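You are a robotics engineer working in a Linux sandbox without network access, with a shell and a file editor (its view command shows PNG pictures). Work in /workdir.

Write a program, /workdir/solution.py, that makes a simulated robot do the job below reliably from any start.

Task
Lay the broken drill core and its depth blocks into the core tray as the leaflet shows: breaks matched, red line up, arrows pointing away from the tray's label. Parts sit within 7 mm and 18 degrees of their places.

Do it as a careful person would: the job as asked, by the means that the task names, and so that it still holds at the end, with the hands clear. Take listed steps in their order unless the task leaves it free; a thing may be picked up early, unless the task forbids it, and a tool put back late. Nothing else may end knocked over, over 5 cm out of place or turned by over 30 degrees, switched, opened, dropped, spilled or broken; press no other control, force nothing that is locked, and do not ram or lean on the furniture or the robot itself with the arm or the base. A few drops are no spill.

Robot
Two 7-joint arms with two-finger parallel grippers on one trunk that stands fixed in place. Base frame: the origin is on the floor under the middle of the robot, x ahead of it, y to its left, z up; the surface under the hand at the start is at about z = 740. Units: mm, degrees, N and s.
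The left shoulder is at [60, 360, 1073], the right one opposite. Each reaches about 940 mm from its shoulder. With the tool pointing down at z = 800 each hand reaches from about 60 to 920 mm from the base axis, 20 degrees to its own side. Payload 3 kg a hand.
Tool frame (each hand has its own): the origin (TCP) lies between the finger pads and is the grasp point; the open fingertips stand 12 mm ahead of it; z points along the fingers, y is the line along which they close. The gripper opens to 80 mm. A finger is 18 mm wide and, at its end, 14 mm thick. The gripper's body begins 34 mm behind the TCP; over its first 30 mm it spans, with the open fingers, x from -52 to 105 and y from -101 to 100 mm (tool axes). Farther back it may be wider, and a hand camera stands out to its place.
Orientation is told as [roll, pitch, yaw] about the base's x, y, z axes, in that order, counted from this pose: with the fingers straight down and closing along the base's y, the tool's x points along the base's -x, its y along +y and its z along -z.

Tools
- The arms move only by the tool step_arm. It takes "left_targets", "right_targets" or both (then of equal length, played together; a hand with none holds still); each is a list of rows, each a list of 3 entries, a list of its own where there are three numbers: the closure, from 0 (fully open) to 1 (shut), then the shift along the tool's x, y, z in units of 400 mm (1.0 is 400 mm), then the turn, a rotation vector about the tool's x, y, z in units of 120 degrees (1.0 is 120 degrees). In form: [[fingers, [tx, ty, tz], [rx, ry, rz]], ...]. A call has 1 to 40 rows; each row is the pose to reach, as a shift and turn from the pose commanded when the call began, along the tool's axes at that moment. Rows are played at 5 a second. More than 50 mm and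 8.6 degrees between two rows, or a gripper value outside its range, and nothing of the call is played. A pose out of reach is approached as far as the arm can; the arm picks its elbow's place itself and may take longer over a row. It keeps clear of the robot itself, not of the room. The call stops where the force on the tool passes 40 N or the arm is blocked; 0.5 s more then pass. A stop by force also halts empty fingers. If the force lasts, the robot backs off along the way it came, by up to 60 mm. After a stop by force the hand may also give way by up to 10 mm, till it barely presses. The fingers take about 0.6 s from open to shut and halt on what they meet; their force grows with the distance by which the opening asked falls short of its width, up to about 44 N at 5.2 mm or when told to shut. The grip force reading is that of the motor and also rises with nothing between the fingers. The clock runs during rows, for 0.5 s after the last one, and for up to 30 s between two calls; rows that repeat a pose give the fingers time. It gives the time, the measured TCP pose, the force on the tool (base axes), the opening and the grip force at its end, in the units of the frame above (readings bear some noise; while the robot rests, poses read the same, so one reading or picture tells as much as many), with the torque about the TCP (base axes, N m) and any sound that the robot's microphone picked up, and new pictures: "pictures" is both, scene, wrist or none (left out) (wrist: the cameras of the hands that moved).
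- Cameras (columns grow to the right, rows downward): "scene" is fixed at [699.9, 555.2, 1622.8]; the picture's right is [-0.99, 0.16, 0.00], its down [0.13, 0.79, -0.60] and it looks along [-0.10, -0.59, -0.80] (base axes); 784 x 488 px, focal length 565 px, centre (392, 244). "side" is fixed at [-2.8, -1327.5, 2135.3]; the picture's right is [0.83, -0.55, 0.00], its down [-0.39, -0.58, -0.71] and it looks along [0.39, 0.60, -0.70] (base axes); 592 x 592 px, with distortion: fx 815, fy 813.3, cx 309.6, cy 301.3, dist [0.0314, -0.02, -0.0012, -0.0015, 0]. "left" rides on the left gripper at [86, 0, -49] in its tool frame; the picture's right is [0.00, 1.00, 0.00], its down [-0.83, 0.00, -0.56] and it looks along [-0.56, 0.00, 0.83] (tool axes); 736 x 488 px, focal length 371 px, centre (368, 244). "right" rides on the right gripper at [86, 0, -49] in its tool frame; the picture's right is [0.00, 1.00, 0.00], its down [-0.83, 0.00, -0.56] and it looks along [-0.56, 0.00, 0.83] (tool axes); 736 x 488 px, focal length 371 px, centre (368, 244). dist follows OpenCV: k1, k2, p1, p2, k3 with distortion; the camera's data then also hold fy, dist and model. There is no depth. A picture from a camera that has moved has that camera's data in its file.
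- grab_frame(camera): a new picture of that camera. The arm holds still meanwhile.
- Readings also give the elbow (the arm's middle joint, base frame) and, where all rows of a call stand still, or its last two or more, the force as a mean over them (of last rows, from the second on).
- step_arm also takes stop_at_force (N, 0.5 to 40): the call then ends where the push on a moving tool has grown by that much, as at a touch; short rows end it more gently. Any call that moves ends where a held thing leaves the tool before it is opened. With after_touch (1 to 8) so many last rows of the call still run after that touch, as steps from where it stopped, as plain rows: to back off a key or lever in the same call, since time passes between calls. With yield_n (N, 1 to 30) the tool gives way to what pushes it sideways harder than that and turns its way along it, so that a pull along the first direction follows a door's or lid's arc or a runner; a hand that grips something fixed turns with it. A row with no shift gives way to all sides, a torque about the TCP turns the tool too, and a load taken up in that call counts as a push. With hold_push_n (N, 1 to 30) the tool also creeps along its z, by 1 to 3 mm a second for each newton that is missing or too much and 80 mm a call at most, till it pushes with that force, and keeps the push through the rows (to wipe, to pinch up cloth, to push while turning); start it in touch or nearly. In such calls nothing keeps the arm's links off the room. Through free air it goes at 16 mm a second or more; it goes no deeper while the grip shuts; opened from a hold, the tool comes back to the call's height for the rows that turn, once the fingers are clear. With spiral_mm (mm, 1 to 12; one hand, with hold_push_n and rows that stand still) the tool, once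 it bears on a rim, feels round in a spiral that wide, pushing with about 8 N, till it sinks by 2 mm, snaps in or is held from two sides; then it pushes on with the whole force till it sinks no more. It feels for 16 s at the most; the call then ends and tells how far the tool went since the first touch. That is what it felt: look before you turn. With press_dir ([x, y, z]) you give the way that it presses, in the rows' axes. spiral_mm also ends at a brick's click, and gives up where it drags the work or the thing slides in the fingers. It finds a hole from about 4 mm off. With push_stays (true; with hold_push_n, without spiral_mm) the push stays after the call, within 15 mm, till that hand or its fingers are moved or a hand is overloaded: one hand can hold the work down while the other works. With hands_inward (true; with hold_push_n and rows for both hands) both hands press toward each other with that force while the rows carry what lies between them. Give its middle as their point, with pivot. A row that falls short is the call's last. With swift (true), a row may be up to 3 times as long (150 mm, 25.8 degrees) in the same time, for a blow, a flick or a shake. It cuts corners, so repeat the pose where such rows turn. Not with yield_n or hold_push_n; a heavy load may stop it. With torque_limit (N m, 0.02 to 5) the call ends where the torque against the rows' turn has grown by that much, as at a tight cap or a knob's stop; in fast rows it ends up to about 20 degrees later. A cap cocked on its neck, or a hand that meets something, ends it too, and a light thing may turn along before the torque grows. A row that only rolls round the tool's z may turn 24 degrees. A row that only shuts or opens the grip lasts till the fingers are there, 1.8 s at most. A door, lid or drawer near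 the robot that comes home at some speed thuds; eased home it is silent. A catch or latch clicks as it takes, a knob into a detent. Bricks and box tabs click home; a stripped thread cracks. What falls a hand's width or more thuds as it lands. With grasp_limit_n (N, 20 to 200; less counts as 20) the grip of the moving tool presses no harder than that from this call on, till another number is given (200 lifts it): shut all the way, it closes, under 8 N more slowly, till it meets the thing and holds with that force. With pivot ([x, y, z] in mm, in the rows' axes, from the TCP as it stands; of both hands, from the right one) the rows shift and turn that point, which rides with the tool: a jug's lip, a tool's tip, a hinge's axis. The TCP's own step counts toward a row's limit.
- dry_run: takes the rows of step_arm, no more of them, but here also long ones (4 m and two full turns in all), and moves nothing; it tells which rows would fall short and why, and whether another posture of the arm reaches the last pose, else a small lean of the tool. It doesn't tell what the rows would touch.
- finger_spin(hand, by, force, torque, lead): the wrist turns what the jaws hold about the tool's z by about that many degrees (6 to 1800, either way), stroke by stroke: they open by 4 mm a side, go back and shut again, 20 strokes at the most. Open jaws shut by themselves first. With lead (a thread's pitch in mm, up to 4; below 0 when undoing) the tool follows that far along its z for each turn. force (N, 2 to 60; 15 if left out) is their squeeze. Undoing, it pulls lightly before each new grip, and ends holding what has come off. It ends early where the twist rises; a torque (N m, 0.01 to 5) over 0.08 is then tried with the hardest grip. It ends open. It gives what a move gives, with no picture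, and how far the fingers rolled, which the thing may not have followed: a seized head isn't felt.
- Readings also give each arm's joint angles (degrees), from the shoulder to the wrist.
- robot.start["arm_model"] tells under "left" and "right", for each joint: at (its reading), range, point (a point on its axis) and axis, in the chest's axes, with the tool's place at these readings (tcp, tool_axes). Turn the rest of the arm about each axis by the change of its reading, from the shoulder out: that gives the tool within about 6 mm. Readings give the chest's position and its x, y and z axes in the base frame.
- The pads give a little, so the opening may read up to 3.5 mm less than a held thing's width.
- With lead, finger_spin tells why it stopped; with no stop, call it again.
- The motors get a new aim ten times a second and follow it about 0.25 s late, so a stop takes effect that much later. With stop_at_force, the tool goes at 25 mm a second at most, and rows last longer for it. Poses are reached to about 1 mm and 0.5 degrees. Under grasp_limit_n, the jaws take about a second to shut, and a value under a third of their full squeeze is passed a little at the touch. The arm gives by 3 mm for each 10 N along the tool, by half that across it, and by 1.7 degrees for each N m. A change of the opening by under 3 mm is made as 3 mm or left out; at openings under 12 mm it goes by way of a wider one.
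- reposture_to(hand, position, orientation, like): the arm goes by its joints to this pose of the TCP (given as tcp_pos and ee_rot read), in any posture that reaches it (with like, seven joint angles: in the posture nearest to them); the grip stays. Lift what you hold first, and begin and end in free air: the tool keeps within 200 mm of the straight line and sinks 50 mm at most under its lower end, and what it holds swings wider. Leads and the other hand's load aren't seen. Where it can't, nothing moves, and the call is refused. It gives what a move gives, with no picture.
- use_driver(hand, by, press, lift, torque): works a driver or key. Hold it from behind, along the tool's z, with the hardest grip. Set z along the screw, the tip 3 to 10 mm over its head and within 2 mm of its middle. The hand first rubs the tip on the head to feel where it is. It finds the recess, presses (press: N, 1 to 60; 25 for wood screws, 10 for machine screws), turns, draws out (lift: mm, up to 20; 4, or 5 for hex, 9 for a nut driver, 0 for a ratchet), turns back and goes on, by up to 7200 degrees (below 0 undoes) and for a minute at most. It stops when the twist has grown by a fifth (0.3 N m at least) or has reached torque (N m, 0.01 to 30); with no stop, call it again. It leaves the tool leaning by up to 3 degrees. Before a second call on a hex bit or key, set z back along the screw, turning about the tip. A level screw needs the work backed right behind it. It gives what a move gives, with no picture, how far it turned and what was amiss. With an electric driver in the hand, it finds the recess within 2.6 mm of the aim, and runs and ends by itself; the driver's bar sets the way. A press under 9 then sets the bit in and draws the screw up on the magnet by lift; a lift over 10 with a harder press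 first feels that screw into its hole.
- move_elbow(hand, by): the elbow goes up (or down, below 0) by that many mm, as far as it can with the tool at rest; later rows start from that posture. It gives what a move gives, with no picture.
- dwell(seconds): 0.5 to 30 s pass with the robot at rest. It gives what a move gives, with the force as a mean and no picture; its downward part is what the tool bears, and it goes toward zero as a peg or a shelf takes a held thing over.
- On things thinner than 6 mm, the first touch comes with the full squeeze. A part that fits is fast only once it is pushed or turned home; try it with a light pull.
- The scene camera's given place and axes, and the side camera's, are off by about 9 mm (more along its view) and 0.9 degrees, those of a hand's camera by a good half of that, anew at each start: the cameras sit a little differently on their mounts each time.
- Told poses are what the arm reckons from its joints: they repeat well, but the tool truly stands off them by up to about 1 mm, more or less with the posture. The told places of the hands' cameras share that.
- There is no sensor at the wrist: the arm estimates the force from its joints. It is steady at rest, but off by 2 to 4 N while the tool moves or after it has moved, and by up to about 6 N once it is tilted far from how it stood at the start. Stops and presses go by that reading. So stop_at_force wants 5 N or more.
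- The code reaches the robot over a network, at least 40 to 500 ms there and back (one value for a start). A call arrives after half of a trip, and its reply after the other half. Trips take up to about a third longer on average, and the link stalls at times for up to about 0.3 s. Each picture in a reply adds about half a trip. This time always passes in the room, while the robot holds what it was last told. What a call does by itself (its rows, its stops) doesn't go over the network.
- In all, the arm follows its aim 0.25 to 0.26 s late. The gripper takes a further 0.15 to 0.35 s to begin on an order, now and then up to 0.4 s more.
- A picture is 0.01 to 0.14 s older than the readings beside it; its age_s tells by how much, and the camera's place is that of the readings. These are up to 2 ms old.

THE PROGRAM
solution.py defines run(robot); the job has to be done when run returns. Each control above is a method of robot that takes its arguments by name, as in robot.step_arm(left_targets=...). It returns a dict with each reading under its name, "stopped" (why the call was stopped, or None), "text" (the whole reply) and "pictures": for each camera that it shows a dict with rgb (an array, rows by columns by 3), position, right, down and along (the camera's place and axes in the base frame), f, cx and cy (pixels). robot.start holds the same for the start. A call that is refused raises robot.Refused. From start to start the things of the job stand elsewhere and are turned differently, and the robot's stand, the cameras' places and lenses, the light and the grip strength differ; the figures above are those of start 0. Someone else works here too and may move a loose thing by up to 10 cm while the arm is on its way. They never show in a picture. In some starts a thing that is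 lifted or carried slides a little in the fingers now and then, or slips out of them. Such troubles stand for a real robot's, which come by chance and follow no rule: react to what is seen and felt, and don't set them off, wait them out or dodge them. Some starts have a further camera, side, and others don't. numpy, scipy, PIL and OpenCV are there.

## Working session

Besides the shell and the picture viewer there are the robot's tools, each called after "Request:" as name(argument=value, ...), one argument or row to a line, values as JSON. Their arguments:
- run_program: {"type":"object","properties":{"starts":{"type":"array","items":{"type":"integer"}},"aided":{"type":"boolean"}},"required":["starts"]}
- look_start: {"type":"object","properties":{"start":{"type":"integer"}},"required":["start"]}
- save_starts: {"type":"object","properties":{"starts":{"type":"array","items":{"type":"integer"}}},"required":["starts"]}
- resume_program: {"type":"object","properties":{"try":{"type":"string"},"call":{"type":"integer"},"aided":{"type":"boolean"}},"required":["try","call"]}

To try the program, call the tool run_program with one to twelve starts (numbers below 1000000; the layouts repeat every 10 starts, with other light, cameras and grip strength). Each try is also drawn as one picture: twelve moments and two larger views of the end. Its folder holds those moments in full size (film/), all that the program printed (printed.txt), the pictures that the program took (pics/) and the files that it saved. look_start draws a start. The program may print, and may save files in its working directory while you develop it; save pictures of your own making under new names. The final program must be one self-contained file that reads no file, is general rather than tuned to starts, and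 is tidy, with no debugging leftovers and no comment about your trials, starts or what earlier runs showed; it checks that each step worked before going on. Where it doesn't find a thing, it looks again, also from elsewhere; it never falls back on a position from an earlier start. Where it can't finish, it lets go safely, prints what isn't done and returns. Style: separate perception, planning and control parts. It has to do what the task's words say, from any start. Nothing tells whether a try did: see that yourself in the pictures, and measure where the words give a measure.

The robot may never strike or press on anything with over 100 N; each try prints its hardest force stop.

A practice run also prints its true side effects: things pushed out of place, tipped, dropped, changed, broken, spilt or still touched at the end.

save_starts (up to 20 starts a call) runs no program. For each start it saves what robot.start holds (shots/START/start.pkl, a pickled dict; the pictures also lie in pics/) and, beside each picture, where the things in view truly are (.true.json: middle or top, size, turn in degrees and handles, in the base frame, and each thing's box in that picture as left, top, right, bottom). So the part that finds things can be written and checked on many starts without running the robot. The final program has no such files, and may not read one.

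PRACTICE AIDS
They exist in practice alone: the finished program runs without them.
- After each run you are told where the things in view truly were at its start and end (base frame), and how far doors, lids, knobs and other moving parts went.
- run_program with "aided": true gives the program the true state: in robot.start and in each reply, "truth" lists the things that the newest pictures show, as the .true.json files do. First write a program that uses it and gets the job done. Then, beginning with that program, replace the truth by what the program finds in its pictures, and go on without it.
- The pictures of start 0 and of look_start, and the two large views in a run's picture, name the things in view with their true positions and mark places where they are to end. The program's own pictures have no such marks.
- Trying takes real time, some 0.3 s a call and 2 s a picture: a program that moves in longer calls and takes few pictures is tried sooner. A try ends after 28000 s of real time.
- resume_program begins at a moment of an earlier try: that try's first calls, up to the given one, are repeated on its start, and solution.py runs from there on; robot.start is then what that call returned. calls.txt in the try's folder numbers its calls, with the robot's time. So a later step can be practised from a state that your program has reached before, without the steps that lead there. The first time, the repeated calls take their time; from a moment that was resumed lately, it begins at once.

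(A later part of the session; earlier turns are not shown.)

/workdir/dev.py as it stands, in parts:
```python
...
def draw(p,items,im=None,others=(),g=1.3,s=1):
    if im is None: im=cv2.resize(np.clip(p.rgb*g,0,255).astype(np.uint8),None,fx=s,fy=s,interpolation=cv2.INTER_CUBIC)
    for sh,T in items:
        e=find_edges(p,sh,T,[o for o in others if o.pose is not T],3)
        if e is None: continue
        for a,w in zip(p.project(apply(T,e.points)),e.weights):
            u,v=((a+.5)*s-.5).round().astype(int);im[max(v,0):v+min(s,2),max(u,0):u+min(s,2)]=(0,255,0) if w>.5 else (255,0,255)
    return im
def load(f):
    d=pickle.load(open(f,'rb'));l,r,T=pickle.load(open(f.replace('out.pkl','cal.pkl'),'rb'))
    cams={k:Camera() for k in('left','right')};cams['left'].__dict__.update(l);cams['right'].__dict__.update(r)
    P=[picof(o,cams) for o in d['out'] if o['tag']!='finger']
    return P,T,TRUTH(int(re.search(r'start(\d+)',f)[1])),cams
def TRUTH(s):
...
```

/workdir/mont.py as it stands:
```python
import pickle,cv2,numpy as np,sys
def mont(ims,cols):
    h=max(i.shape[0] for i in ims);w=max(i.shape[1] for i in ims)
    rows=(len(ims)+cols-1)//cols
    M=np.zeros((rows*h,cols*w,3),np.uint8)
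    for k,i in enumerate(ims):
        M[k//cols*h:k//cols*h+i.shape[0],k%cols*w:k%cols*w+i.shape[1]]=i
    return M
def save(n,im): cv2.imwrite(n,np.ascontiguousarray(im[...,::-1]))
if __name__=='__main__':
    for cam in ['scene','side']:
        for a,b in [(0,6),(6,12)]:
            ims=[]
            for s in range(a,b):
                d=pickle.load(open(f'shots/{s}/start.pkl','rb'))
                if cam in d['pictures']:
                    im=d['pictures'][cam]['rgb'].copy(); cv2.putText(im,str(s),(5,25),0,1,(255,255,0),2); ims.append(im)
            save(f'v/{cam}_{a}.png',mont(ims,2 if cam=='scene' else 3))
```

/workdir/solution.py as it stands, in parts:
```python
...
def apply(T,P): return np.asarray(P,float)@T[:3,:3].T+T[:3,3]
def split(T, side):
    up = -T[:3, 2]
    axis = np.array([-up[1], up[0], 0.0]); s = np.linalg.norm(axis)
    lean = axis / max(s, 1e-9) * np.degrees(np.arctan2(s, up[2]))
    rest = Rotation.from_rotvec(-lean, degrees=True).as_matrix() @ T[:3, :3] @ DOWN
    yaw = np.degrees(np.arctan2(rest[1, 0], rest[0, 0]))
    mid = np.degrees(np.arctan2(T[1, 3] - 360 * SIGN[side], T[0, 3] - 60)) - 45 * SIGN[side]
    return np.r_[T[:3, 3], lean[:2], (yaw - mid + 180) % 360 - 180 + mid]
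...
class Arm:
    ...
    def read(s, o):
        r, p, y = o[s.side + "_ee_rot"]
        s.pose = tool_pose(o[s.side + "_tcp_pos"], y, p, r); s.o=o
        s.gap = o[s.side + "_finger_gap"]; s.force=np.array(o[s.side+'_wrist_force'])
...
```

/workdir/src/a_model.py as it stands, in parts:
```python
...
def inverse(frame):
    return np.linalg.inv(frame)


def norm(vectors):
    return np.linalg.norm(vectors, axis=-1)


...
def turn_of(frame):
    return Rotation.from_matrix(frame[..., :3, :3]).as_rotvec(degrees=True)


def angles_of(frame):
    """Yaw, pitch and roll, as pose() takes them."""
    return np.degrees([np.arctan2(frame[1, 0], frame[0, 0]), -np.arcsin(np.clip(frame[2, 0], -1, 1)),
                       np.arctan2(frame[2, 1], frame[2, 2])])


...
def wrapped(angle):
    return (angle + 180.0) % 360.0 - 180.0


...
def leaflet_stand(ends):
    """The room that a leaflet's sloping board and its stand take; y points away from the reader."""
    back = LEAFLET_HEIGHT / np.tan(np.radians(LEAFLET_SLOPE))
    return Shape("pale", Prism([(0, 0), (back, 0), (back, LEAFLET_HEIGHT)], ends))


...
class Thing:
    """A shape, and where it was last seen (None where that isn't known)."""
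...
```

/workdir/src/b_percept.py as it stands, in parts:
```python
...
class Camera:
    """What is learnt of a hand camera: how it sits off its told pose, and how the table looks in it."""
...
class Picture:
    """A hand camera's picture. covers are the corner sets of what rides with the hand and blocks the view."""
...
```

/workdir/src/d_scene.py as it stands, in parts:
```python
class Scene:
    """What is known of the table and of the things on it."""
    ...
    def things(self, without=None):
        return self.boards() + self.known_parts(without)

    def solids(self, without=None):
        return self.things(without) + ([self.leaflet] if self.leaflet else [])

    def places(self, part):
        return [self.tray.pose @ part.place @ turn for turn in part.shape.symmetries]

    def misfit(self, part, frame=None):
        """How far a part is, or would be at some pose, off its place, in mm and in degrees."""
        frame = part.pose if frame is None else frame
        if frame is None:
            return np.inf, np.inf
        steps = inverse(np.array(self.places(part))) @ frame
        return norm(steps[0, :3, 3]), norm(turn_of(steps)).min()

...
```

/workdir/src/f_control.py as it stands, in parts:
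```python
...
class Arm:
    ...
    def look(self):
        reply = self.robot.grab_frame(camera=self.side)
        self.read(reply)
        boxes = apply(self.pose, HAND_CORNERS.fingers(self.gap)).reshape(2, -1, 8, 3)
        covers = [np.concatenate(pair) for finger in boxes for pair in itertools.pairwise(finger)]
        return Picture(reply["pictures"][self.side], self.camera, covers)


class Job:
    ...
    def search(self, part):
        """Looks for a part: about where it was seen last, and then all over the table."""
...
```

```bash
cd /workdir; cat > src/debug.py <<'E'


import pickle,time,traceback,copy
np.set_printoptions(precision=1,suppress=True,linewidth=200)
_LOG=open('log.txt','w');_S=dict(clock=0,n=0,job=None,truth={},looks=[],t0=time.time())
def log(*a): print('%3d %5.0f'%(_S['n'],_S['clock']),*a,file=_LOG,flush=True)
def _d(T): return 'None' if T is None else '%s%s'%(T[:3,3],angles_of(T))
def _t(T): return '%s yaw %.0f tilt %.0f lean %.0f'%(T[:3,3],angles_of(T@FINGERS_DOWN)[0],np.degrees(np.arccos(-T[2,2].clip(-1,1))),np.degrees(np.arcsin(T[2,1])))
def _snap(S): return dict(tray=S.tray.pose,racks=[r.pose for r in S.racks],parts=[p.pose for p in S.parts],held=[p.held for p in S.parts])
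class _Robot:
    def __init__(s,r): s.r,s.start,s.Refused=r,r.start,r.Refused
    def __getattr__(s,name):
        def call(**k):
            o=getattr(s.r,name)(**k);_S['n']+=1;_S['clock']=o.get('clock',_S['clock']);_S['last']=o
            if o.get('truth'): _S['truth']={t['name']:t for t in (o['truth']['things'] if isinstance(o['truth'],dict) else o['truth'])}
            extra=[l for l in o['text'].split('\n') if l and not l.startswith(('clock','left_','right_','chest','left joints','right joints'))]
            if extra or o['stopped']: log('   !',o['stopped'],str(extra)[:300])
            return o
        return call
def _wrap(cls,name,after=None,before=None):
    f=getattr(cls,name)
    def g(self,*a,**k):
        b=before(self,*a) if before else None
        t=time.time();r=f(self,*a,**k);_S['dt']=time.time()-t;_S['b']=b
        if after: after(self,r,*a)
        return r
    setattr(cls,name,g)
def _err(part,T):
    t=_S['truth'].get(part.name)
    if t is None or T is None: return ''
    c=apply(T,(part.shape.low+part.shape.high)/2)
    return 'ERR %s %.0f'%(c-t['centre'],wrapped(2*(angles_of(T)[0]-t['yaw']))/2)+(' tilt %s'%t['tilt'] if t.get('tilt') else '')
def _look(a,p):
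    o=_S['last'];sh={k:v for k,v in o['pictures'][a.side].items() if k!='rgb'}
    _S['looks'].append(dict(n=_S['n'],side=a.side,tool=a.pose,gap=a.gap,shot=sh,covers=list(p.covers),scene=_snap(_S['job'].scene),truth=_S['truth']))
_wrap(Arm,'look',_look)
_wrap(Arm,'follow',lambda a,r,path:r or log('   short',a.side,_t(a.pose),'aim',_t(path[-1])))
_wrap(Arm,'grip',lambda a,r,o:log('   grip',a.side[0],round(o),'gap',a.gap,_t(a.pose),'F',np.array(_S['last'][a.side+'_wrist_force'])))
def _survey(j,r,*a):
    S=j.scene;log('survey',r,_d(S.tray.pose),len(S.racks),'racks, leaflet',S.leaflet and (inverse(S.tray.pose)@S.leaflet.pose)[:3,3],'missing',[p.name for p in S.parts if p.pose is None],'%.0fs'%_S['dt'])
    if r: _S['survey']=dict(_snap(S),bare=S.bare.copy(),obst=S.clutter.data,leaflet=S.leaflet and (S.leaflet.shape.prisms[0].ends,S.leaflet.pose))
_wrap(Job,'survey',_survey)
_wrap(Job,'lay',before=lambda j,p:log('LAY',p.name,_d(p.pose)))
_wrap(Job,'search',lambda j,r,p:log('  SEARCHED',p.name,r))
_wrap(Job,'inspect',before=lambda j:log('INSPECT'))
def _move(tag):
    def f(pl,m,*a):
        if not m.side: return log(' ',tag,'NO MOVE')
        if tag=='plan' or m.cost>8: log(' ',tag,m.part.name,m.side,'%.1f'%m.cost,'open %.0f lift %.1f'%(m.opening,m.lift),'GOAL' if pl.scene.misfit(m.part,m.end)[0]<1 else 'REST '+_d(m.end),'%.1fs'%_S['dt'])
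    return f
for _n,_g in(('next_move','plan'),('refined','refined'),('release','release')): _wrap(Planner,_n,_move(_g))
_wrap(Planner,'route',lambda p,r,*a:(r is None or _S['dt']>2) and log('  route',r is not None,'%.1fs'%_S['dt'],_t(a[1]),'->',_t(a[2])))
def _measure(S,r,pic,p):
    near=S.misfit(p)[0]<25
    log('   measure',p.name,('PLACE '+_d(min((inverse(q)@p.pose for q in S.places(p)),key=lambda T:norm(turn_of(T))))) if near else _d(p.pose),_err(p,p.pose),'scores',np.array(_S['scores'])*10)
_wrap(Scene,'measure',_measure,lambda *a:_S.update(scores=[]))
_wrap(Scene,'plausible',lambda S,r,p,f:_S.setdefault('scores',[]).append(f.score))
_wrap(Scene,'measure_grasp',lambda S,r,pic,p,tool,g:log('   hold',_d(g@inverse(r)),_err(p,tool@inverse(r))))
_wrap(Scene,'check_tray',lambda S,r,pic:log('   tray',r,_d(S.tray.pose)))
def _review(S,r,*a):
    for p,T in zip(S.parts,_S['rb']):
        if (T is None)!=(p.pose is None): log('   LOST' if p.pose is None else '   FOUND',p.name,_d(p.pose),_err(p,p.pose))
_wrap(Scene,'review',_review,lambda S,*a:_S.update(rb=[p.pose for p in S.parts]))
_wrap(Job,'__init__',lambda j,r,*a:_S.update(job=j))
_run=run
def run(robot):
    try: _run(_Robot(robot))
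    except Exception: log(traceback.format_exc());raise
    finally:
        j=_S['job'];log('END real %.0fs'%(time.time()-_S['t0']))
        pickle.dump(dict(looks=_S['looks'],survey=_S.get('survey'),end=_snap(j.scene),cams={s:a.camera.__dict__ for s,a in j.arms.items()}),open('state.pkl','wb'))
E
cat > mk.sh <<'E'
#!/bin/bash
cd /workdir; cat src/[a-z]_*.py "$@" > solution.py; python -m pyflakes solution.py 2>/dev/null | head; python -c "import ast;ast.parse(open('solution.py').read())"; wc -l solution.py
E
chmod +x mk.sh; sed -i '1s|.*|#!/usr/bin/env bash|' mk.sh; ./mk.sh src/debug.py
```

```text
1618 solution.py
```

Request:
run_program(
  starts=[4],
  aided=true,
)

```text
start 4: the program crashed; ended at 10 s after 4 calls; force stops 0; side effects: none; picture: runs/010_start4/film.png
truly, at the start (base frame, mm): yellow depth block middle [581.0, -176.0, 760.0], turned -174.0 degrees; short laterite piece middle [550.0, -373.0, 758.0], turned -57.0 degrees; long laterite piece middle [861.0, 276.0, 758.0], turned -123.0 degrees; short sandstone piece middle [648.0, 172.0, 766.0], turned 90.0 degrees; long sandstone piece middle [637.0, -600.0, 758.0], turned -27.0 degrees; green depth block middle [581.0, -10.0, 760.0], turned -46.0 degrees; long marl piece middle [648.0, 298.0, 766.0], turned -90.0 degrees; short marl piece middle [858.0, -456.0, 758.0], turned 82.0 degrees; long limestone piece middle [865.0, -376.0, 758.0], turned 2.0 degrees; short limestone piece middle [561.0, 143.0, 758.0], turned 155.0 degrees; red depth block middle [546.0, -73.0, 760.0], turned -156.0 degrees; short basalt piece middle [558.0, -460.0, 758.0], turned -90.0 degrees; long basalt piece middle [716.0, 183.0, 766.0], turned -90.0 degrees; short granite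 piece middle [784.0, 317.0, 766.0], turned 90.0 degrees; long granite piece middle [768.0, -355.0, 766.0], turned -90.0 degrees; white depth block middle [542.0, -230.0, 760.0], turned -86.0 degrees
truly, at the end (base frame, mm): yellow depth block middle [581.0, -176.0, 760.0], turned -174.0 degrees; short laterite piece middle [550.0, -373.0, 758.0], turned -57.0 degrees; long laterite piece middle [861.0, 276.0, 758.0], turned -123.0 degrees; short sandstone piece middle [648.0, 172.0, 766.0], turned 90.0 degrees; long sandstone piece middle [637.0, -600.0, 758.0], turned -27.0 degrees; green depth block middle [581.0, -10.0, 760.0], turned -46.0 degrees; long marl piece middle [648.0, 298.0, 766.0], turned -90.0 degrees; short marl piece middle [858.0, -456.0, 758.0], turned 82.0 degrees; long limestone piece middle [865.0, -376.0, 758.0], turned 2.0 degrees; short limestone piece middle [561.0, 143.0, 758.0], turned 155.0 degrees; red depth block middle [546.0, -73.0, 760.0], turned -156.0 degrees; short basalt piece middle [558.0, -460.0, 758.0], turned -90.0 degrees; long basalt piece middle [716.0, 183.0, 766.0], turned -90.0 degrees; short granite piece middle [784.0, 317.0, 766.0], turned 90.0 degrees; long granite piece middle [768.0, -355.0, 766.0], turned -90.0 degrees; white depth block middle [542.0, -230.0, 760.0], turned -86.0 degrees
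ace in the tray.
Not done: the long sandstone piece is not at its place in the tray.
Not done: the green depth block is not at its place in the tray.
Not done: the long marl piece is not at its place in the tray.
Not done: the short marl piece is not at its place in the tray.
Not done: the long limestone piece is not at its place in the tray.
Not done: the short limestone piece is not at its place in the tray.
Not done: the red depth block is not at its place in the tray.
Not done: the short basalt piece is not at its place in the tray.
Not done: the long basalt piece is not at its place in the tray.
Not done: the short granite piece is not at its place in the tray.
Not done: the long granite piece is not at its place in the tray.
Not done: the white depth block is not at its place in the tray.
Traceback (most recent call last):
  File "solution.py", line 1614, in run
    try: _run(_Robot(robot))
         ~~~~^^^^^^^^^^^^^^^
  File "solution.py", line 1543, in run
    job.run()
    ~~~~~~~^^
  File "solution.py", line 1335, in run
    if not any(self.survey(shift) for shift in (0 * X, -40 * X + 60 * Y, -60 * Y - 60 * Z)):
           ~~~^^^^^^^^^^^^^^^^^^^^^^^^^^^^^^^^^^^^^^^^^^^^^^^^^^^^^^^^^^^^^^^^^^^^^^^^^^^^^
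  File "solution.py", line 1335, in <genexpr>
    if not any(self.survey(shift) for shift in (0 * X, -40 * X + 60 * Y, -60 * Y - 60 * Z)):
               ~~~~~~~~~~~^^^^^^^
  File "solution.py", line 1571, in g
    t=time.time();r=f(self,*a,**k);_S['dt']=time.time()-t;_S['b']=b
                    ~^^^^^^^^^^^^^
  File "solution.py", line 1354, in survey
    high = self.tour({side: [tool_pose(shift + (480, y + aside, 1200), 0, -6) for y in ys for aside in (35, -35)]
  File "solution.py", line 1378, in tour
    pictures.append(arm.look())
                    ~~~~~~~~^^
  File "solution.py", line 1571, in g
    t=time.time();r=f(self,*a,**k);_S['dt']=time.time()-t;_S['b']=b
                    ~^^^^^^^^^^^^^
  File "solution.py", line 1319, in look
    self.read(reply)
    ~~~~~~~~~^^^^^^^
  File "solution.py", line 1287, in read
    roll, pitch, yaw = reply[f"{self.side}_ee_rot"]
                       ~~~~~^^^^^^^^^^^^^^^^^^^^^^^
KeyError: 'left_ee_rot'
```

```bash
cd /workdir; python - <<'E'
s=open('src/f_control.py').read()
s=s.replace('''        reply = self.robot.grab_frame(camera=self.side)
        self.read(reply)
''','''        reply = self.robot.grab_frame(camera=self.side)
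''')
open('src/f_control.py','w').write(s)
E
./mk.sh src/debug.py
```

```text
1617 solution.py
```

Request:
run_program(
  starts=[4],
  aided=true,
)

```text
start 4: the program ran to its end; ended at 3381 s after 1429 calls; force stops 2, the hardest at 40 N; side effects: none; picture: runs/011_start4/film.png
truly, at the start (base frame, mm): yellow depth block middle [581.0, -176.0, 760.0], turned -174.0 degrees; short laterite piece middle [550.0, -373.0, 758.0], turned -57.0 degrees; long laterite piece middle [861.0, 276.0, 758.0], turned -123.0 degrees; short sandstone piece middle [648.0, 172.0, 766.0], turned 90.0 degrees; long sandstone piece middle [637.0, -600.0, 758.0], turned -27.0 degrees; green depth block middle [581.0, -10.0, 760.0], turned -46.0 degrees; long marl piece middle [648.0, 298.0, 766.0], turned -90.0 degrees; short marl piece middle [858.0, -456.0, 758.0], turned 82.0 degrees; long limestone piece middle [865.0, -376.0, 758.0], turned 2.0 degrees; short limestone piece middle [561.0, 143.0, 758.0], turned 155.0 degrees; red depth block middle [546.0, -73.0, 760.0], turned -156.0 degrees; short basalt piece middle [558.0, -460.0, 758.0], turned -90.0 degrees; long basalt piece middle [716.0, 183.0, 766.0], turned -90.0 degrees; short granite piece middle [784.0, 317.0, 766.0], turned 90.0 degrees; long granite piece middle [768.0, -355.0, 766.0], turned -90.0 degrees; white depth block middle [542.0, -230.0, 760.0], turned -86.0 degrees
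truly, at the end (base frame, mm): yellow depth block middle [772.0, 32.0, 765.0], turned -90.0 degrees; short laterite piece middle [773.0, -11.0, 763.0], turned -90.0 degrees; long laterite piece middle [773.0, -77.0, 763.0], turned -90.0 degrees; short sandstone piece middle [774.0, -147.0, 763.0], turned -90.0 degrees; long sandstone piece middle [773.0, -215.0, 763.0], turned -90.0 degrees; green depth block middle [715.0, 32.0, 765.0], turned 90.0 degrees; long marl piece middle [715.0, -26.0, 763.0], turned -90.0 degrees; short marl piece middle [714.0, -91.0, 763.0], turned -90.0 degrees; long limestone piece middle [865.0, -376.0, 758.0], turned 2.0 degrees; short limestone piece middle [715.0, -230.0, 763.0], turned -90.0 degrees; red depth block middle [657.0, 34.0, 765.0], turned 90.0 degrees; short basalt piece middle [656.0, -7.0, 763.0], turned -90.0 degrees; long basalt piece middle [658.0, -73.0, 763.0], turned -90.0 degrees; short granite piece middle [657.0, -133.0, 763.0], turned -90.0 degrees; long granite piece middle [657.0, -200.0, 763.0], turned -90.0 degrees; white depth block middle [556.0, 77.0, 760.0], turned 180.0 degrees
Not done: the yellow depth block is not at its place in the tray.
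Not done: the long laterite piece is not at its place in the tray.
Not done: the green depth block is not at its place in the tray.
Not done: the long limestone piece is not at its place in the tray.
Not done: the white depth block is not at its place in the tray.
```

```bash
cd /workdir; wc runs/011_start4/log.txt; tail -1 runs/011_start4/log.txt; head -75 runs/011_start4/log.txt | cut -c1-200
```

```text
  1877  31243 155542 runs/011_start4/log.txt
1429  3381 END real 3147s
  3     6    ! None ['taken']
  5     9    ! None ['taken']
  8    16    ! None ['taken']
 10    19    ! None ['taken']
 12    23    ! None ['taken']
 14    26    ! None ['taken']
 17    38    ! None ['taken']
 19    42    ! None ['taken']
 21    45    ! None ['taken']
 23    50    ! None ['taken']
 25    54    ! None ['taken']
 27    58    ! None ['taken']
 29    61    ! None ['taken']
 32    68    ! None ['taken']
 34    73    ! None ['taken']
 36    76    ! None ['taken']
 38    80    ! None ['taken']
 40    85    ! None ['taken']
 42    88    ! None ['taken']
 44    92    ! None ['taken']
 45    95 survey True [ 715.1 -109.8  740. ][-90.  -0.   0.] 2 racks, leaflet [  0.1 108.8  -0.1] missing ['long limestone piece', 'long basalt piece', 'long granite piece'] 97s
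 45    95 LAY yellow depth block [ 581.6 -175.9  760.2][5.7 0.3 0. ]
 45    95   plan yellow depth block left 1.9 open 28 lift 0.0 GOAL 0.1s
 48   133    ! None ['taken']
 48   133    measure yellow depth block [ 581.6 -175.8  760. ][ 5.6 -0.   0. ] ERR [ 0.6  0.2 -0. ] -0 scores [9.8]
 51   141    grip l 0 gap 19.0 [ 581.6 -176.4  780.7] yaw -84 tilt 0 lean 0 F [ 1.5 -0.2 -2.4]
 54   148    ! None ['taken']
 54   148    hold [ 0.5 -0.6 -0.5][-0.9  0.3 -0.3] ERR [ 1.4 -0.2 -0.7] -0
 54   148    tray True [ 715.3 -109.4  740. ][-89.9   0.    0. ]
 57   157    grip l 28 gap 28.1 [772.8  31.7 786.4] yaw 1 tilt 0 lean 0 F [ 0.3 -4.2  0.4]
 59   158    ! None ['taken']
 59   158    measure yellow depth block PLACE [-0.6  1.  -0. ][-0.8 -0.   0.1] ERR [ 0.1  0.6 -0. ] -1 scores [8.2]
 59   158 LAY short laterite piece [ 548.7 -370.1  758.2][-56.5  -0.2   0.6]
 59   158   plan short laterite piece right 3.8 open 44 lift 3.5 GOAL 0.5s
 62   171    ! None ['taken']
 62   171    measure short laterite piece [ 548.3 -369.5  758. ][-56.4  -0.    0.1] ERR [0.1 0.8 0. ] 1 scores [9.1 9.1]
 65   179    grip r 0 gap 35.5 [ 547.5 -370.2  767.2] yaw 124 tilt 9 lean -9 F [-0.6  0.3 -0.1]
 68   186    ! None ['taken']
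 68   186    hold [ 0.3  0.3 -0.4][-0.2 -0.6 -0.5] ERR [ 0.3 -0.2  0.4] -0 tilt 1
 68   186    tray True [ 715.4 -109.9  740. ][-89.9  -0.    0. ]
 71   194    grip r 44 gap 44.4 [771.5  -7.5 774.7] yaw 90 tilt 8 lean -8 F [ 0.6 -0.2 -0.1]
 73   196    ! None ['taken']
 73   196    measure short laterite piece PLACE [ 0.7 -0.1 -0. ][-0.2  0.1  0.7] ERR [1.  0.2 0. ] -0 scores [7.6 7.6]
 73   196 LAY long laterite piece [861.3 275.7 757.2][-123.9   -0.1   -0.9]
 73   196   plan long laterite piece left 19.2 open 44 lift 0.0 REST [552.  60. 758.][180.  -0.   0.] 5.7s
 77   216    ! None ['taken']
 77   216    measure long laterite piece [860.1 274.9 758. ][-123.4    0.1   -1. ] ERR [-0.4 -0.4  0. ] -0 scores [9. 9.]
 77   216    FOUND long limestone piece [941.5  86.4 758.2][-179.1    0.5 -116.9] ERR [ 75.5 462.4   0.2] -1
 80   224    grip l 0 gap 35.8 [859.5 274.5 766.4] yaw -123 tilt 11 lean 3 F [-1.3 -1.  -1.1]
 83   230    ! None ['taken']
 83   230    hold [-0.7 -0.3  0.6][-0.   0.2  1. ] ERR [-0.8  0.3  0.9] -0 tilt 1
 83   230    tray True [ 715.  -109.8  740. ][-89.9  -0.    0. ]
 86   238    grip l 44 gap 43.7 [551.7  60.  766.7] yaw -180 tilt 10 lean 3 F [-1.4 -1.6  0.1]
 88   240    ! None ['taken']
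 88   240    measure long laterite piece [551.5  59.7 758. ][179.9  -0.1  -0.6] ERR [-1.6 -0.3  0. ] -0 scores [8.7 8.7]
 88   240   plan long laterite piece right 3.5 open 44 lift 0.7 GOAL 0.2s
 92   255    ! None ['taken']
 92   255    measure long laterite piece [553.1  59.5 758. ][179.8  -0.1  -0. ] ERR [-0.1 -0.5  0. ] -0 scores [9.3 9.3]
 95   263    grip r 0 gap 35.5 [553.2  59.8 767.3] yaw -0 tilt 4 lean -4 F [ 0.6  0.3 -0.7]
 98   269    ! None ['taken']
 98   269    hold [-0.  -0.1  0.4][ 0.1 -0.6 -0.2] ERR [0.6 0.8 0.2] 0
 98   269    tray True [ 715.2 -109.8  740. ][-89.9  -0.    0. ]
101   277    grip r 44 gap 43.7 [772.3 -78.6 774.1] yaw 90 tilt 6 lean -6 F [ 0.4 -0.2 -0.6]
103   279    ! None ['taken']
103   279    measure long laterite piece PLACE [-0.2  0.1 -0. ][ 0.3 -0.  -1.3] ERR [ 0.2 -0.1  0. ] 0 scores [7.1 7.1]
103   279 LAY short sandstone piece [647.  169.8 766.8][89.8  0.3  0.5]
103   279   plan short sandstone piece right 10.9 open 44 lift 0.7 GOAL 0.4s
105   284    ! None ['taken']
105   284    measure short sandstone piece [647.5 170.5 766. ][90.3  0.1  0.1] ERR [-0.5  0.3  0. ] 0 scores [8.9 9. ]
105   284    FOUND long basalt piece [716.9 185.6 764.6][-89.4   0.6   0.7] ERR [ 0.9  1.3 -1.5] 1
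105   284   refined short sandstone piece right 10.8 open 44 lift 0.7 GOAL 0.0s
108   292    grip r 0 gap 35.5 [647.6 170.4 775.8] yaw 90 tilt 0 lean 0 F [ 1.3 -0.3  0.6]
109   294   route True 4.2s [647.5 171.1 829.9] yaw 90 tilt 0 lean 0 -> [ 768.2 -147.7  827. ] yaw -90 tilt 5 lean 5
112   307    ! None ['taken']
112   307    hold [-1.2 -0.   0.4][-0.2  0.6  0.7] ERR [0.5 0.1 0.3] -0 tilt 4
```

```bash
cd /workdir; grep -v "taken\|  tray True" runs/011_start4/log.txt | sed -n '40,150p' | grep -v "grip . 0 gap 35\|  hold" | cut -c1-190
```

```text
117   318    measure short sandstone piece PLACE [ 1.1  1.  -0. ][0.2 0.1 1.3] ERR [ 0.1 -0.6 -0. ] 0 tilt 2 scores [6.2 6.2 4.1]
117   318 LAY long sandstone piece [ 641.8 -602.   757.7][-27.5   0.1   0.1]
117   318   plan long sandstone piece right 4.9 open 44 lift 0.7 GOAL 0.9s
119   324    measure long sandstone piece [ 641.6 -602.5  758. ][-27.3   0.1   0.1] ERR [ 0.8 -0.6  0. ] -0 scores [8.9 8.9]
127   345    ! stopped in row 9 (right hand): the force on the tool changed by as much as was asked; the commanded pose now lies on the row's line, as far along as the tool got ["stopped in 
127   345    short right [ 770.1 -230.   798.3] yaw -90 tilt 6 lean 6 aim [ 772.3 -218.3  773.7] yaw -90 tilt 6 lean 6
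130   348   release long sandstone piece right 8.8 open 44 lift 1.1 GOAL 0.0s
132   353    ! stopped in row 8 (right hand): the force on the tool changed by as much as was asked; the commanded pose now lies on the row's line, as far along as the tool got ["stopped in 
132   353    short right [ 771.  -231.3  798.9] yaw -89 tilt 7 lean 4 aim [ 772.4 -219.   773.6] yaw -89 tilt 7 lean 5
140   377    grip r 44 gap 43.7 [549.6  60.8 766.8] yaw -179 tilt 7 lean 3 F [ 0.7 -0.4 -0.3]
142   379    measure long sandstone piece [550.7  60.  758. ][-180.    -0.     0.3] ERR [-0.1 -0.   0. ] 0 scores [9.2 9.2]
142   379   plan long sandstone piece right 3.6 open 44 lift 0.7 GOAL 0.1s
145   388    measure long sandstone piece [551.3  60.4 758. ][179.9  -0.1  -0.4] ERR [0.5 0.4 0. ] -0 scores [9.5 9.5]
153   408    ! stopped in row 7 (right hand): the force on the tool changed by as much as was asked; the commanded pose now lies on the row's line, as far along as the tool got ["stopped in 
153   408    short right [ 770.1 -230.6  798.9] yaw 90 tilt 5 lean -5 aim [ 772.1 -218.2  773.5] yaw 90 tilt 6 lean -6
158   416    ! stopped in row 8 (right hand): the force on the tool changed by as much as was asked; the commanded pose now lies on the row's line, as far along as the tool got ["stopped in 
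158   416    short right [ 770.6 -229.3  797.8] yaw 90 tilt 6 lean -5 aim [ 772.4 -217.4  773.5] yaw 90 tilt 5 lean -5
164   431    grip r 44 gap 43.7 [552.1  60.8 767.6] yaw 0 tilt 5 lean -4 F [ 0.8 -0.3  0. ]
166   433    measure long sandstone piece [552.2  60.3 758. ][179.9  -0.1  -0.4] ERR [0.4 0.3 0. ] -0 scores [9.5 9.5]
166   433   plan long sandstone piece right 7.9 open 44 lift 3.5 GOAL 0.4s
169   443    measure long sandstone piece [551.6  60.3 758. ][179.6  -0.   -0.5] ERR [-0.2  0.3  0. ] -0 scores [9.2 9.2]
173   453   route True 3.2s [551.6  70.7 822.8] yaw -177 tilt 21 lean 8 -> [ 763.2 -218.1  828.8] yaw -87 tilt 22 lean 9
178   473    ! stopped in row 10 (right hand): the force on the tool changed by as much as was asked; the commanded pose now lies on the row's line, as far along as the tool got ["stopped in
178   473    short right [ 769.3 -229.2  794.8] yaw -88 tilt 20 lean 7 aim [ 771.7 -218.4  776.9] yaw -87 tilt 21 lean 7
181   476   release long sandstone piece right 9.9 open 44 lift 5.5 GOAL 0.0s
183   482    ! stopped in row 9 (right hand): the force on the tool changed by as much as was asked; the commanded pose now lies on the row's line, as far along as the tool got ["stopped in 
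183   482    short right [ 768.7 -232.   798.7] yaw -83 tilt 36 lean 10 aim [ 771.6 -220.7  779.1] yaw -83 tilt 37 lean 10
184   484   route True 3.6s [ 762.  -232.5  833.7] yaw -83 tilt 37 lean 10 -> [545.3 241.4 823. ] yaw -174 tilt 37 lean 8
191   510    grip r 44 gap 43.7 [542.9 232.8 768.3] yaw -172 tilt 46 lean 7 F [ 0.7 -1.  -1.4]
193   511    measure long sandstone piece [547.9 231.8 758. ][-179.6    0.    -0.8] ERR [ 0.1 -0.2  0. ] 0 scores [9.4 9.4]
193   511   plan long sandstone piece right 7.2 open 44 lift 5.5 GOAL 0.2s
196   521    measure long sandstone piece [548.5 231.7 758. ][-179.5   -0.1   -1. ] ERR [ 0.7 -0.3  0. ] 0 scores [9.4 9.4]
204   541    ! stopped in row 9 (right hand): the force on the tool changed by as much as was asked; the commanded pose now lies on the row's line, as far along as the tool got ["stopped in 
204   541    short right [ 769.7 -227.5  798. ] yaw 93 tilt 20 lean -7 aim [ 771.9 -216.1  776.6] yaw 93 tilt 21 lean -7
207   545   release long sandstone piece right 13.1 open 44 lift 5.6 GOAL 0.0s
209   551    ! stopped in row 11 (right hand): the force on the tool changed by as much as was asked; the commanded pose now lies on the row's line, as far along as the tool got ["stopped in
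209   551    short right [ 771.  -226.8  786.6] yaw 95 tilt 28 lean -8 aim [ 771.7 -217.4  777.8] yaw 95 tilt 28 lean -8
212   559   release NO MOVE
212   559   release NO MOVE
214   562    tray False [ 715.7 -110.3  740. ][-89.9   0.    0. ]
214   562   release NO MOVE
214   562   release NO MOVE
216   566   release NO MOVE
216   566   release NO MOVE
217   571    ! stopped in row 14 (right hand): the force on the tool changed by as much as was asked; the commanded pose now lies on the row's line, as far along as the tool got ["stopped in
217   571    short right [540.7 239.5 766.9] yaw 12 tilt 50 lean -5 aim [540.3 239.3 752. ] yaw 12 tilt 50 lean -5
218   573    grip r 44 gap 43.7 [540.8 239.3 767.6] yaw 12 tilt 50 lean -5 F [ 0.9 -0.5 -1.6]
220   574    measure long sandstone piece [547.7 238.4 758. ][-173.2    0.2   12.9] ERR [3.9 0.9 0. ] 1 scores [3.1 3.8 8.3]
220   574   plan long sandstone piece right 12.6 open 44 lift 3.5 GOAL 0.4s
220   574   route False 0.2s [540.3 243.1 822.8] yaw 12 tilt 50 lean -5 -> [521.  259.9 818.8] yaw 11 tilt 24 lean -22
220   574   plan long sandstone piece right 12.7 open 44 lift 3.5 GOAL 0.4s
220   574   route False 0.3s [540.3 243.1 822.8] yaw 12 tilt 50 lean -5 -> [521.  259.9 818.8] yaw -169 tilt 24 lean 22
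220   574   plan long sandstone piece right 13.8 open 44 lift 0.7 GOAL 0.5s
222   580    measure long sandstone piece [544.6 238.1 758. ][-173.5   -0.    -1. ] ERR [0.8 0.6 0. ] 0 scores [9.4 9.4]
222   580   refined long sandstone piece right 8.6 open 44 lift 3.5 GOAL 0.1s
231   603    ! stopped in row 8 (right hand): the force on the tool changed by as much as was asked; the commanded pose now lies on the row's line, as far along as the tool got ["stopped in 
231   603    short right [ 770.1 -253.1  798.4] yaw 91 tilt 6 lean -6 aim [ 772.  -241.4  773.7] yaw 91 tilt 6 lean -6
236   611    ! stopped in row 8 (right hand): the force on the tool changed by as much as was asked; the commanded pose now lies on the row's line, as far along as the tool got ["stopped in 
236   611    short right [ 770.3 -253.7  798.3] yaw 91 tilt 7 lean -7 aim [ 772.2 -241.7  774. ] yaw 91 tilt 6 lean -6
243   629    grip r 44 gap 43.7 [525.2 237.5 765.1] yaw 0 tilt 9 lean -9 F [ 2.2 -0.6 -0.2]
245   631    measure long sandstone piece [549.2 236.3 758. ][-179.9   -0.    -0.9] ERR [0.4 0.3 0. ] 0 scores [9.1 9.2]
245   631   plan long sandstone piece right 9.5 open 44 lift 0.7 GOAL 0.3s
248   640    measure long sandstone piece [548.6 236.4 758. ][179.9   0.1   0. ] ERR [-0.2  0.4  0. ] -0 scores [9.3 9.3]
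248   640   refined long sandstone piece right 9.5 open 44 lift 0.7 GOAL 0.0s
254   662    short right [ 766.4 -242.9  824.8] yaw -90 tilt 4 lean 4 aim [ 768.3 -241.9  827. ] yaw -90 tilt 5 lean 5
259   670    ! stopped in row 8 (right hand): the force on the tool changed by as much as was asked; the commanded pose now lies on the row's line, as far along as the tool got ["stopped in 
259   670    short right [ 769.8 -255.   799.5] yaw -90 tilt 6 lean 6 aim [ 772.2 -242.5  773.8] yaw -90 tilt 6 lean 6
262   677    tray False [ 715.2 -109.8  740. ][-90.   0.   0.]
265   685    grip r 44 gap 43.7 [572.6 235.8 767.3] yaw 0 tilt 5 lean 5 F [ 0.6 -0.2 -0.7]
267   687    measure long sandstone piece [548.7 236.9 758. ][ 0.  -0.1  0. ] ERR [ 0.5 -0.1  0. ] 0 scores [9.1 9.1]
267   687   plan long sandstone piece right 7.6 open 44 lift 5.5 GOAL 0.2s
270   696    measure long sandstone piece [548.1 236.9 758. ][-0.1 -0.  -0.6] ERR [-0.1 -0.  -0. ] -0 scores [9.3 9.3]
278   716    ! stopped in row 9 (right hand): the force on the tool changed by as much as was asked; the commanded pose now lies on the row's line, as far along as the tool got ["stopped in 
278   716    short right [ 768.1 -230.4  798.7] yaw 87 tilt 21 lean -8 aim [ 771.7 -218.   777.5] yaw 87 tilt 21 lean -8
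283   725    ! stopped in row 9 (right hand): the force on the tool changed by as much as was asked; the commanded pose now lies on the row's line, as far along as the tool got ["stopped in 
283   725    short right [ 770.1 -231.4  799.4] yaw 88 tilt 16 lean -8 aim [ 771.9 -219.3  776.4] yaw 88 tilt 16 lean -7
289   742    grip r 44 gap 43.7 [550.2 234.8 768.6] yaw 180 tilt 10 lean -6 F [ 0.2 -0.9  0.2]
291   743    measure long sandstone piece [547.7 236.  758. ][ 0.1 -0.1 -0.4] ERR [ 0.5 -0.  -0. ] 0 scores [9.4 9.4]
291   743   plan long sandstone piece right 8.4 open 44 lift 0.7 GOAL 0.2s
293   746    measure long sandstone piece [547.6 235.9 758. ][ 0.3 -0.1 -0.7] ERR [ 0.4 -0.1  0. ] 0 scores [9.5 9.5]
293   746   refined long sandstone piece right 8.4 open 44 lift 0.7 GOAL 0.0s
```

```bash
cd /workdir; L=runs/011_start4/log.txt; grep "PLACE\|LAY\|INSPECT\|40 N" $L | cut -c1-150 | awk '{$2="";print}' | sed 's/ piece//; s/ depth block//; s/measure //' | grep -v LAY | head -70; grep -c LOST $L; grep "LOST\|FOUND" $L | awk '{print $3,$4,$5}' | sort | uniq -c; ls runs/011_start4/pics | sed -n '7,12p'
```

```text
59  yellow PLACE [-0.6 1. -0. ][-0.8 -0. 0.1] ERR [ 0.1 0.6 -0. ] -1 scores [8.2]
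73  short laterite PLACE [ 0.7 -0.1 -0. ][-0.2 0.1 0.7] ERR [1. 0.2 0. ] -0 scores [7.6 7.6]
103  long laterite PLACE [-0.2 0.1 -0. ][ 0.3 -0. -1.3] ERR [ 0.2 -0.1 0. ] 0 scores [7.1 7.1]
117  short sandstone PLACE [ 1.1 1. -0. ][0.2 0.1 1.3] ERR [ 0.1 -0.6 -0. ] 0 tilt 2 scores [6.2 6.2 4.1]
331  long sandstone PLACE [ 1.7 -1. -0. ][ 0.2 0. -1.2] ERR [-0.7 -0.3 0. ] 0 scores [6.6 6.5 7. ]
344  green PLACE [ 0.6 0.5 -0. ][ 0.6 0.1 -0.1] ERR [ 0.5 -0.1 -0. ] 1 scores [9.6]
359  long marl PLACE [1.2 0.1 0. ][-0.2 0. -0. ] ERR [ 0.1 -0.4 -0. ] -0 scores [7.4 7.4]
395  short marl PLACE [ 0.7 -0.6 0. ][ 0.1 0. -1.1] ERR [ 0.4 -0.3 0. ] 0 tilt 1 scores [7.4 7.4]
411  short limestone PLACE [-0.8 0.1 0. ][-0.3 -0. 0.2] ERR [0.3 0.5 0. ] -0 scores [7.4 7.4]
425  red PLACE [-1.5 -0.2 0. ][-0.1 0. -0. ] ERR [ 0.9 0.4 -0. ] -0 scores [6.9 3.9]
439  short basalt PLACE [-0.7 -0.8 0. ][0.2 0. 0.2] ERR [0.5 0.4 0. ] 0 scores [5.4 5.4 3.7]
453  long basalt PLACE [-2.1 0. 4.2][-0.1 2.4 1.1] ERR [0.1 3.4 4.1] -0 scores [6.4 6.3 5. ]
455  long basalt PLACE [ 1.2 -0.4 0. ][ 0.1 0. -0.6] ERR [-0.3 0.1 -0. ] 0 scores [7. 7.]
466  long basalt PLACE [1.3 0.6 0. ][-0.1 0. -0.3] ERR [-0.2 -0. 0. ] -0 scores [7.3 7.3]
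481  short granite PLACE [0.8 0.2 0. ][ 0.2 -0. 0.3] ERR [ 0.4 -0.4 0. ] 0 scores [6.6 6.6 6.1]
509  long granite PLACE [-0.2 -0.7 0. ][-0.2 -0. 0.7] ERR [0.7 0.3 0. ] -0 scores [7.7 8.2]
640  ! stopped in row 7 (right hand): the force on the tool passed its limit at 40 N (the readings are from after the stop); the commanded pos
641  ! None ['stops so far: 1, the hardest at 40 N']
642  ! None ['stops so far: 1, the hardest at 40 N']
644  ! None ['stops so far: 1, the hardest at 40 N']
645  ! None ['stops so far: 1, the hardest at 40 N']
646  ! None ['stops so far: 1, the hardest at 40 N']
647  ! None ['stops so far: 1, the hardest at 40 N']
649  ! None ['stops so far: 1, the hardest at 40 N']
651  ! None ['stops so far: 1, the hardest at 40 N']
652  ! None ['stops so far: 1, the hardest at 40 N']
653  ! None ['stops so far: 1, the hardest at 40 N']
654  ! None ['stops so far: 1, the hardest at 40 N']
655  ! None ['stops so far: 1, the hardest at 40 N']
656  ! None ['stops so far: 1, the hardest at 40 N']
658  ! None ['stops so far: 1, the hardest at 40 N']
659  ! stopped in row 8 (right hand): the force on the tool changed by as much as was asked; the commanded pose now lies on the row's line, as
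660  ! None ['stops so far: 1, the hardest at 40 N']
661  ! None ['stops so far: 1, the hardest at 40 N']
663  ! None ['stops so far: 1, the hardest at 40 N']
664  ! stopped in row 8 (right hand): the force on the tool changed by as much as was asked; the commanded pose now lies on the row's line, as
665  ! None ['stops so far: 1, the hardest at 40 N']
666  ! None ['stops so far: 1, the hardest at 40 N']
667  ! None ['stops so far: 1, the hardest at 40 N']
669  ! None ['stops so far: 1, the hardest at 40 N']
670  ! None ['stops so far: 1, the hardest at 40 N']
671  ! None ['stops so far: 1, the hardest at 40 N']
672  ! None ['stops so far: 1, the hardest at 40 N']
674  ! None ['stops so far: 1, the hardest at 40 N']
676  ! None ['stops so far: 1, the hardest at 40 N']
677  ! None ['stops so far: 1, the hardest at 40 N']
678  ! None ['stops so far: 1, the hardest at 40 N']
679  ! None ['stops so far: 1, the hardest at 40 N']
680  ! None ['stops so far: 1, the hardest at 40 N']
682  ! None ['stops so far: 1, the hardest at 40 N']
683  ! stopped in row 8 (right hand): the force on the tool changed by as much as was asked; the commanded pose now lies on the row's line, as
684  ! None ['stops so far: 1, the hardest at 40 N']
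685  ! None ['stops so far: 1, the hardest at 40 N']
687  ! None ['stops so far: 1, the hardest at 40 N']
688  ! stopped in row 8 (right hand): the force on the tool changed by as much as was asked; the commanded pose now lies on the row's line, as
689  ! None ['stops so far: 1, the hardest at 40 N']
690  ! None ['stops so far: 1, the hardest at 40 N']
692  ! None ['stops so far: 1, the hardest at 40 N']
693  ! None ['stops so far: 1, the hardest at 40 N']
694  ! None ['stops so far: 1, the hardest at 40 N']
695  ! None ['stops so far: 1, the hardest at 40 N']
697  ! None ['stops so far: 1, the hardest at 40 N']
698  ! None ['stops so far: 1, the hardest at 40 N']
700  ! None ['stops so far: 1, the hardest at 40 N']
701  ! None ['stops so far: 1, the hardest at 40 N']
702  ! None ['stops so far: 1, the hardest at 40 N']
703  ! None ['stops so far: 1, the hardest at 40 N']
704  ! None ['stops so far: 1, the hardest at 40 N']
706  ! None ['stops so far: 1, the hardest at 40 N']
707  ! stopped in row 8 (right hand): the force on the tool changed by as much as was asked; the commanded pose now lies on the row's line, as
5
      1 FOUND green depth
      1 FOUND long basalt
      1 FOUND long granite
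      1 FOUND long limestone
      1 FOUND yellow depth
      2 LOST green depth
      1 LOST long laterite
      2 LOST yellow depth
000_side.json
000_side.png
004_left.json
004_left.png
006_left.json
006_left.png
```

```bash
cd /workdir; cat >> dev.py <<'E'
class Run:
    def __init__(s,name):
        s.dir=glob.glob(f'/workdir/runs/{name}*')[0] if '/' not in name else name
        s.d=pickle.load(open(s.dir+'/state.pkl','rb'));s.looks=s.d['looks'];s.start=int(re.search(r'start(\d+)',s.dir)[1])
        s.files=[f for f in sorted(glob.glob(s.dir+'/pics/*.png'),key=lambda f:int(os.path.basename(f).split('_')[0])) if '/000_' not in f]
        s.cams={k:Camera() for k in SIDES}
        for k in SIDES: s.cams[k].__dict__.update(s.d['cams'][k])
    def idx(s,n): return [l['n'] for l in s.looks].index(n)
    def pic(s,i):
        l=s.looks[i];return Picture(dict(l['shot'],rgb=np.ascontiguousarray(cv2.imread(s.files[i])[...,::-1])),s.cams[l['side']],list(l['covers']))
    def scene(s,i=None):
        v=s.d['survey'];d=v if i is None else s.looks[i]['scene']
        S=Scene();S.tray.pose=d['tray'];S.height=v['tray'][2,3];S.racks=[Thing(RACK,r) for r in d['racks']];S.bare=v['bare'].copy();S.clutter=cKDTree(v['obst'])
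        if v['leaflet']: S.leaflet=Thing(leaflet_stand(v['leaflet'][0]),v['leaflet'][1])
        for p,T,h in zip(S.parts,d['parts'],d['held']):p.pose=T;p.held=h
        return S
def part_of(S,name): return [p for p in S.parts if p.name.startswith(name)][0]
def mapim(S):
    O=S.clutter.data;pts=O[np.argsort(O[:,2])];im=cv2.resize(np.dstack([S.bare*70]*3).astype(np.uint8),None,fx=2,fy=2,interpolation=0)
    for t in S.solids(): cv2.polylines(im,[cv2.convexHull(((apply(t.pose,t.shape.corners)[:,1::-1]-[-1000,380])/2).astype(np.int32))],True,(255,255,255))
    col=cv2.applyColorMap(np.clip((pts[:,2]-720)*.8,0,255).astype(np.uint8),cv2.COLORMAP_TURBO)[:,0,::-1]
    for q,k in zip(((pts[:,:2]-[380,-1000])/2).astype(int),col):
        if q.min()>=0: im[q[0]:q[0]+2,q[1]:q[1]+2]=k
    return im
E
python - <<'E'
s=open('/workdir/src/debug.py').read()
s=s.replace("'right joints'))]","'right joints','taken','stops so far','stopped'))]").replace("log('   !',o['stopped'],str(extra)[:300])","log('   !',str(o['stopped'])[:90],str(extra)[:200])")
s=s.replace("            return o\n","            if _S['n']==620: raise RuntimeError('dev cap on calls')\n            return o\n")
open('/workdir/src/debug.py','w').write(s)
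E
cat > t12.py <<'E'
from dev import *
R=Run('011');print(len(R.files),len(R.looks));S=R.scene()
P=[R.pic(i) for i in range(20)]
ims=[cv2.resize(draw(P[i],[(t.shape,t.pose) for t in S.things()]),(440,292),interpolation=cv2.INTER_AREA) for i in (0,4,11,12,18,19)]
save('v/a.png',np.vstack([mapim(S),mont(ims,2)]))
E
python t12.py; grep -n "^ *6[34][0-9] " runs/011_start4/log.txt | grep -v "taken\|stops so\|tray True" | cut -c1-170 | head -12
```

```text
331 331
524:630  1558    grip r 0 gap 35.5 [554.3  77.3 782.9] yaw 180 tilt 15 lean -0 F [1.4 0.8 0.6]
526:633  1564    hold [-1.  -0.1 -0. ][ 0.1  1.4 -0.2] ERR [0.1 0.6 0.1] 0
528:635  1570    ! stopped in row 8 (right hand): the force on the tool changed by as much as was asked; the commanded pose now lies on the row's line, as far along as th
529:635  1570    short right [ 657.5 -263.7  814.5] yaw 90 tilt 14 lean -0 aim [ 657.3 -252.2  787.9] yaw 90 tilt 14 lean -0
531:638  1573    hold [ 0.5  0.2 -0.5][ 0.2  0.  -0. ] ERR [-0.2  0.8 -0.4] 0 tilt 2
534:640  1578    short right [ 657.6 -263.9  814.4] yaw 90 tilt 14 lean -0 aim [ 657.2 -251.9  788.4] yaw 90 tilt 14 lean -0
538:643  1584    hold [ 0.9 -0.3  0.7][-0.1 -1.6 -0. ] ERR [-0.2  0.3 -0.2] -0 tilt 2
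543:646  1592    grip r 45 gap 44.4 [555.1  75.9 783.3] yaw -180 tilt 15 lean -0 F [2.  0.  1.2]
546:648  1594    measure white depth block [555.2  76.2 760. ][-0.1  0.  -0. ] ERR [ 0.2  0.2 -0. ] -0 scores [7.6]
547:648  1594   plan white depth block right 3.3 open 45 lift 1.5 GOAL 0.1s
```

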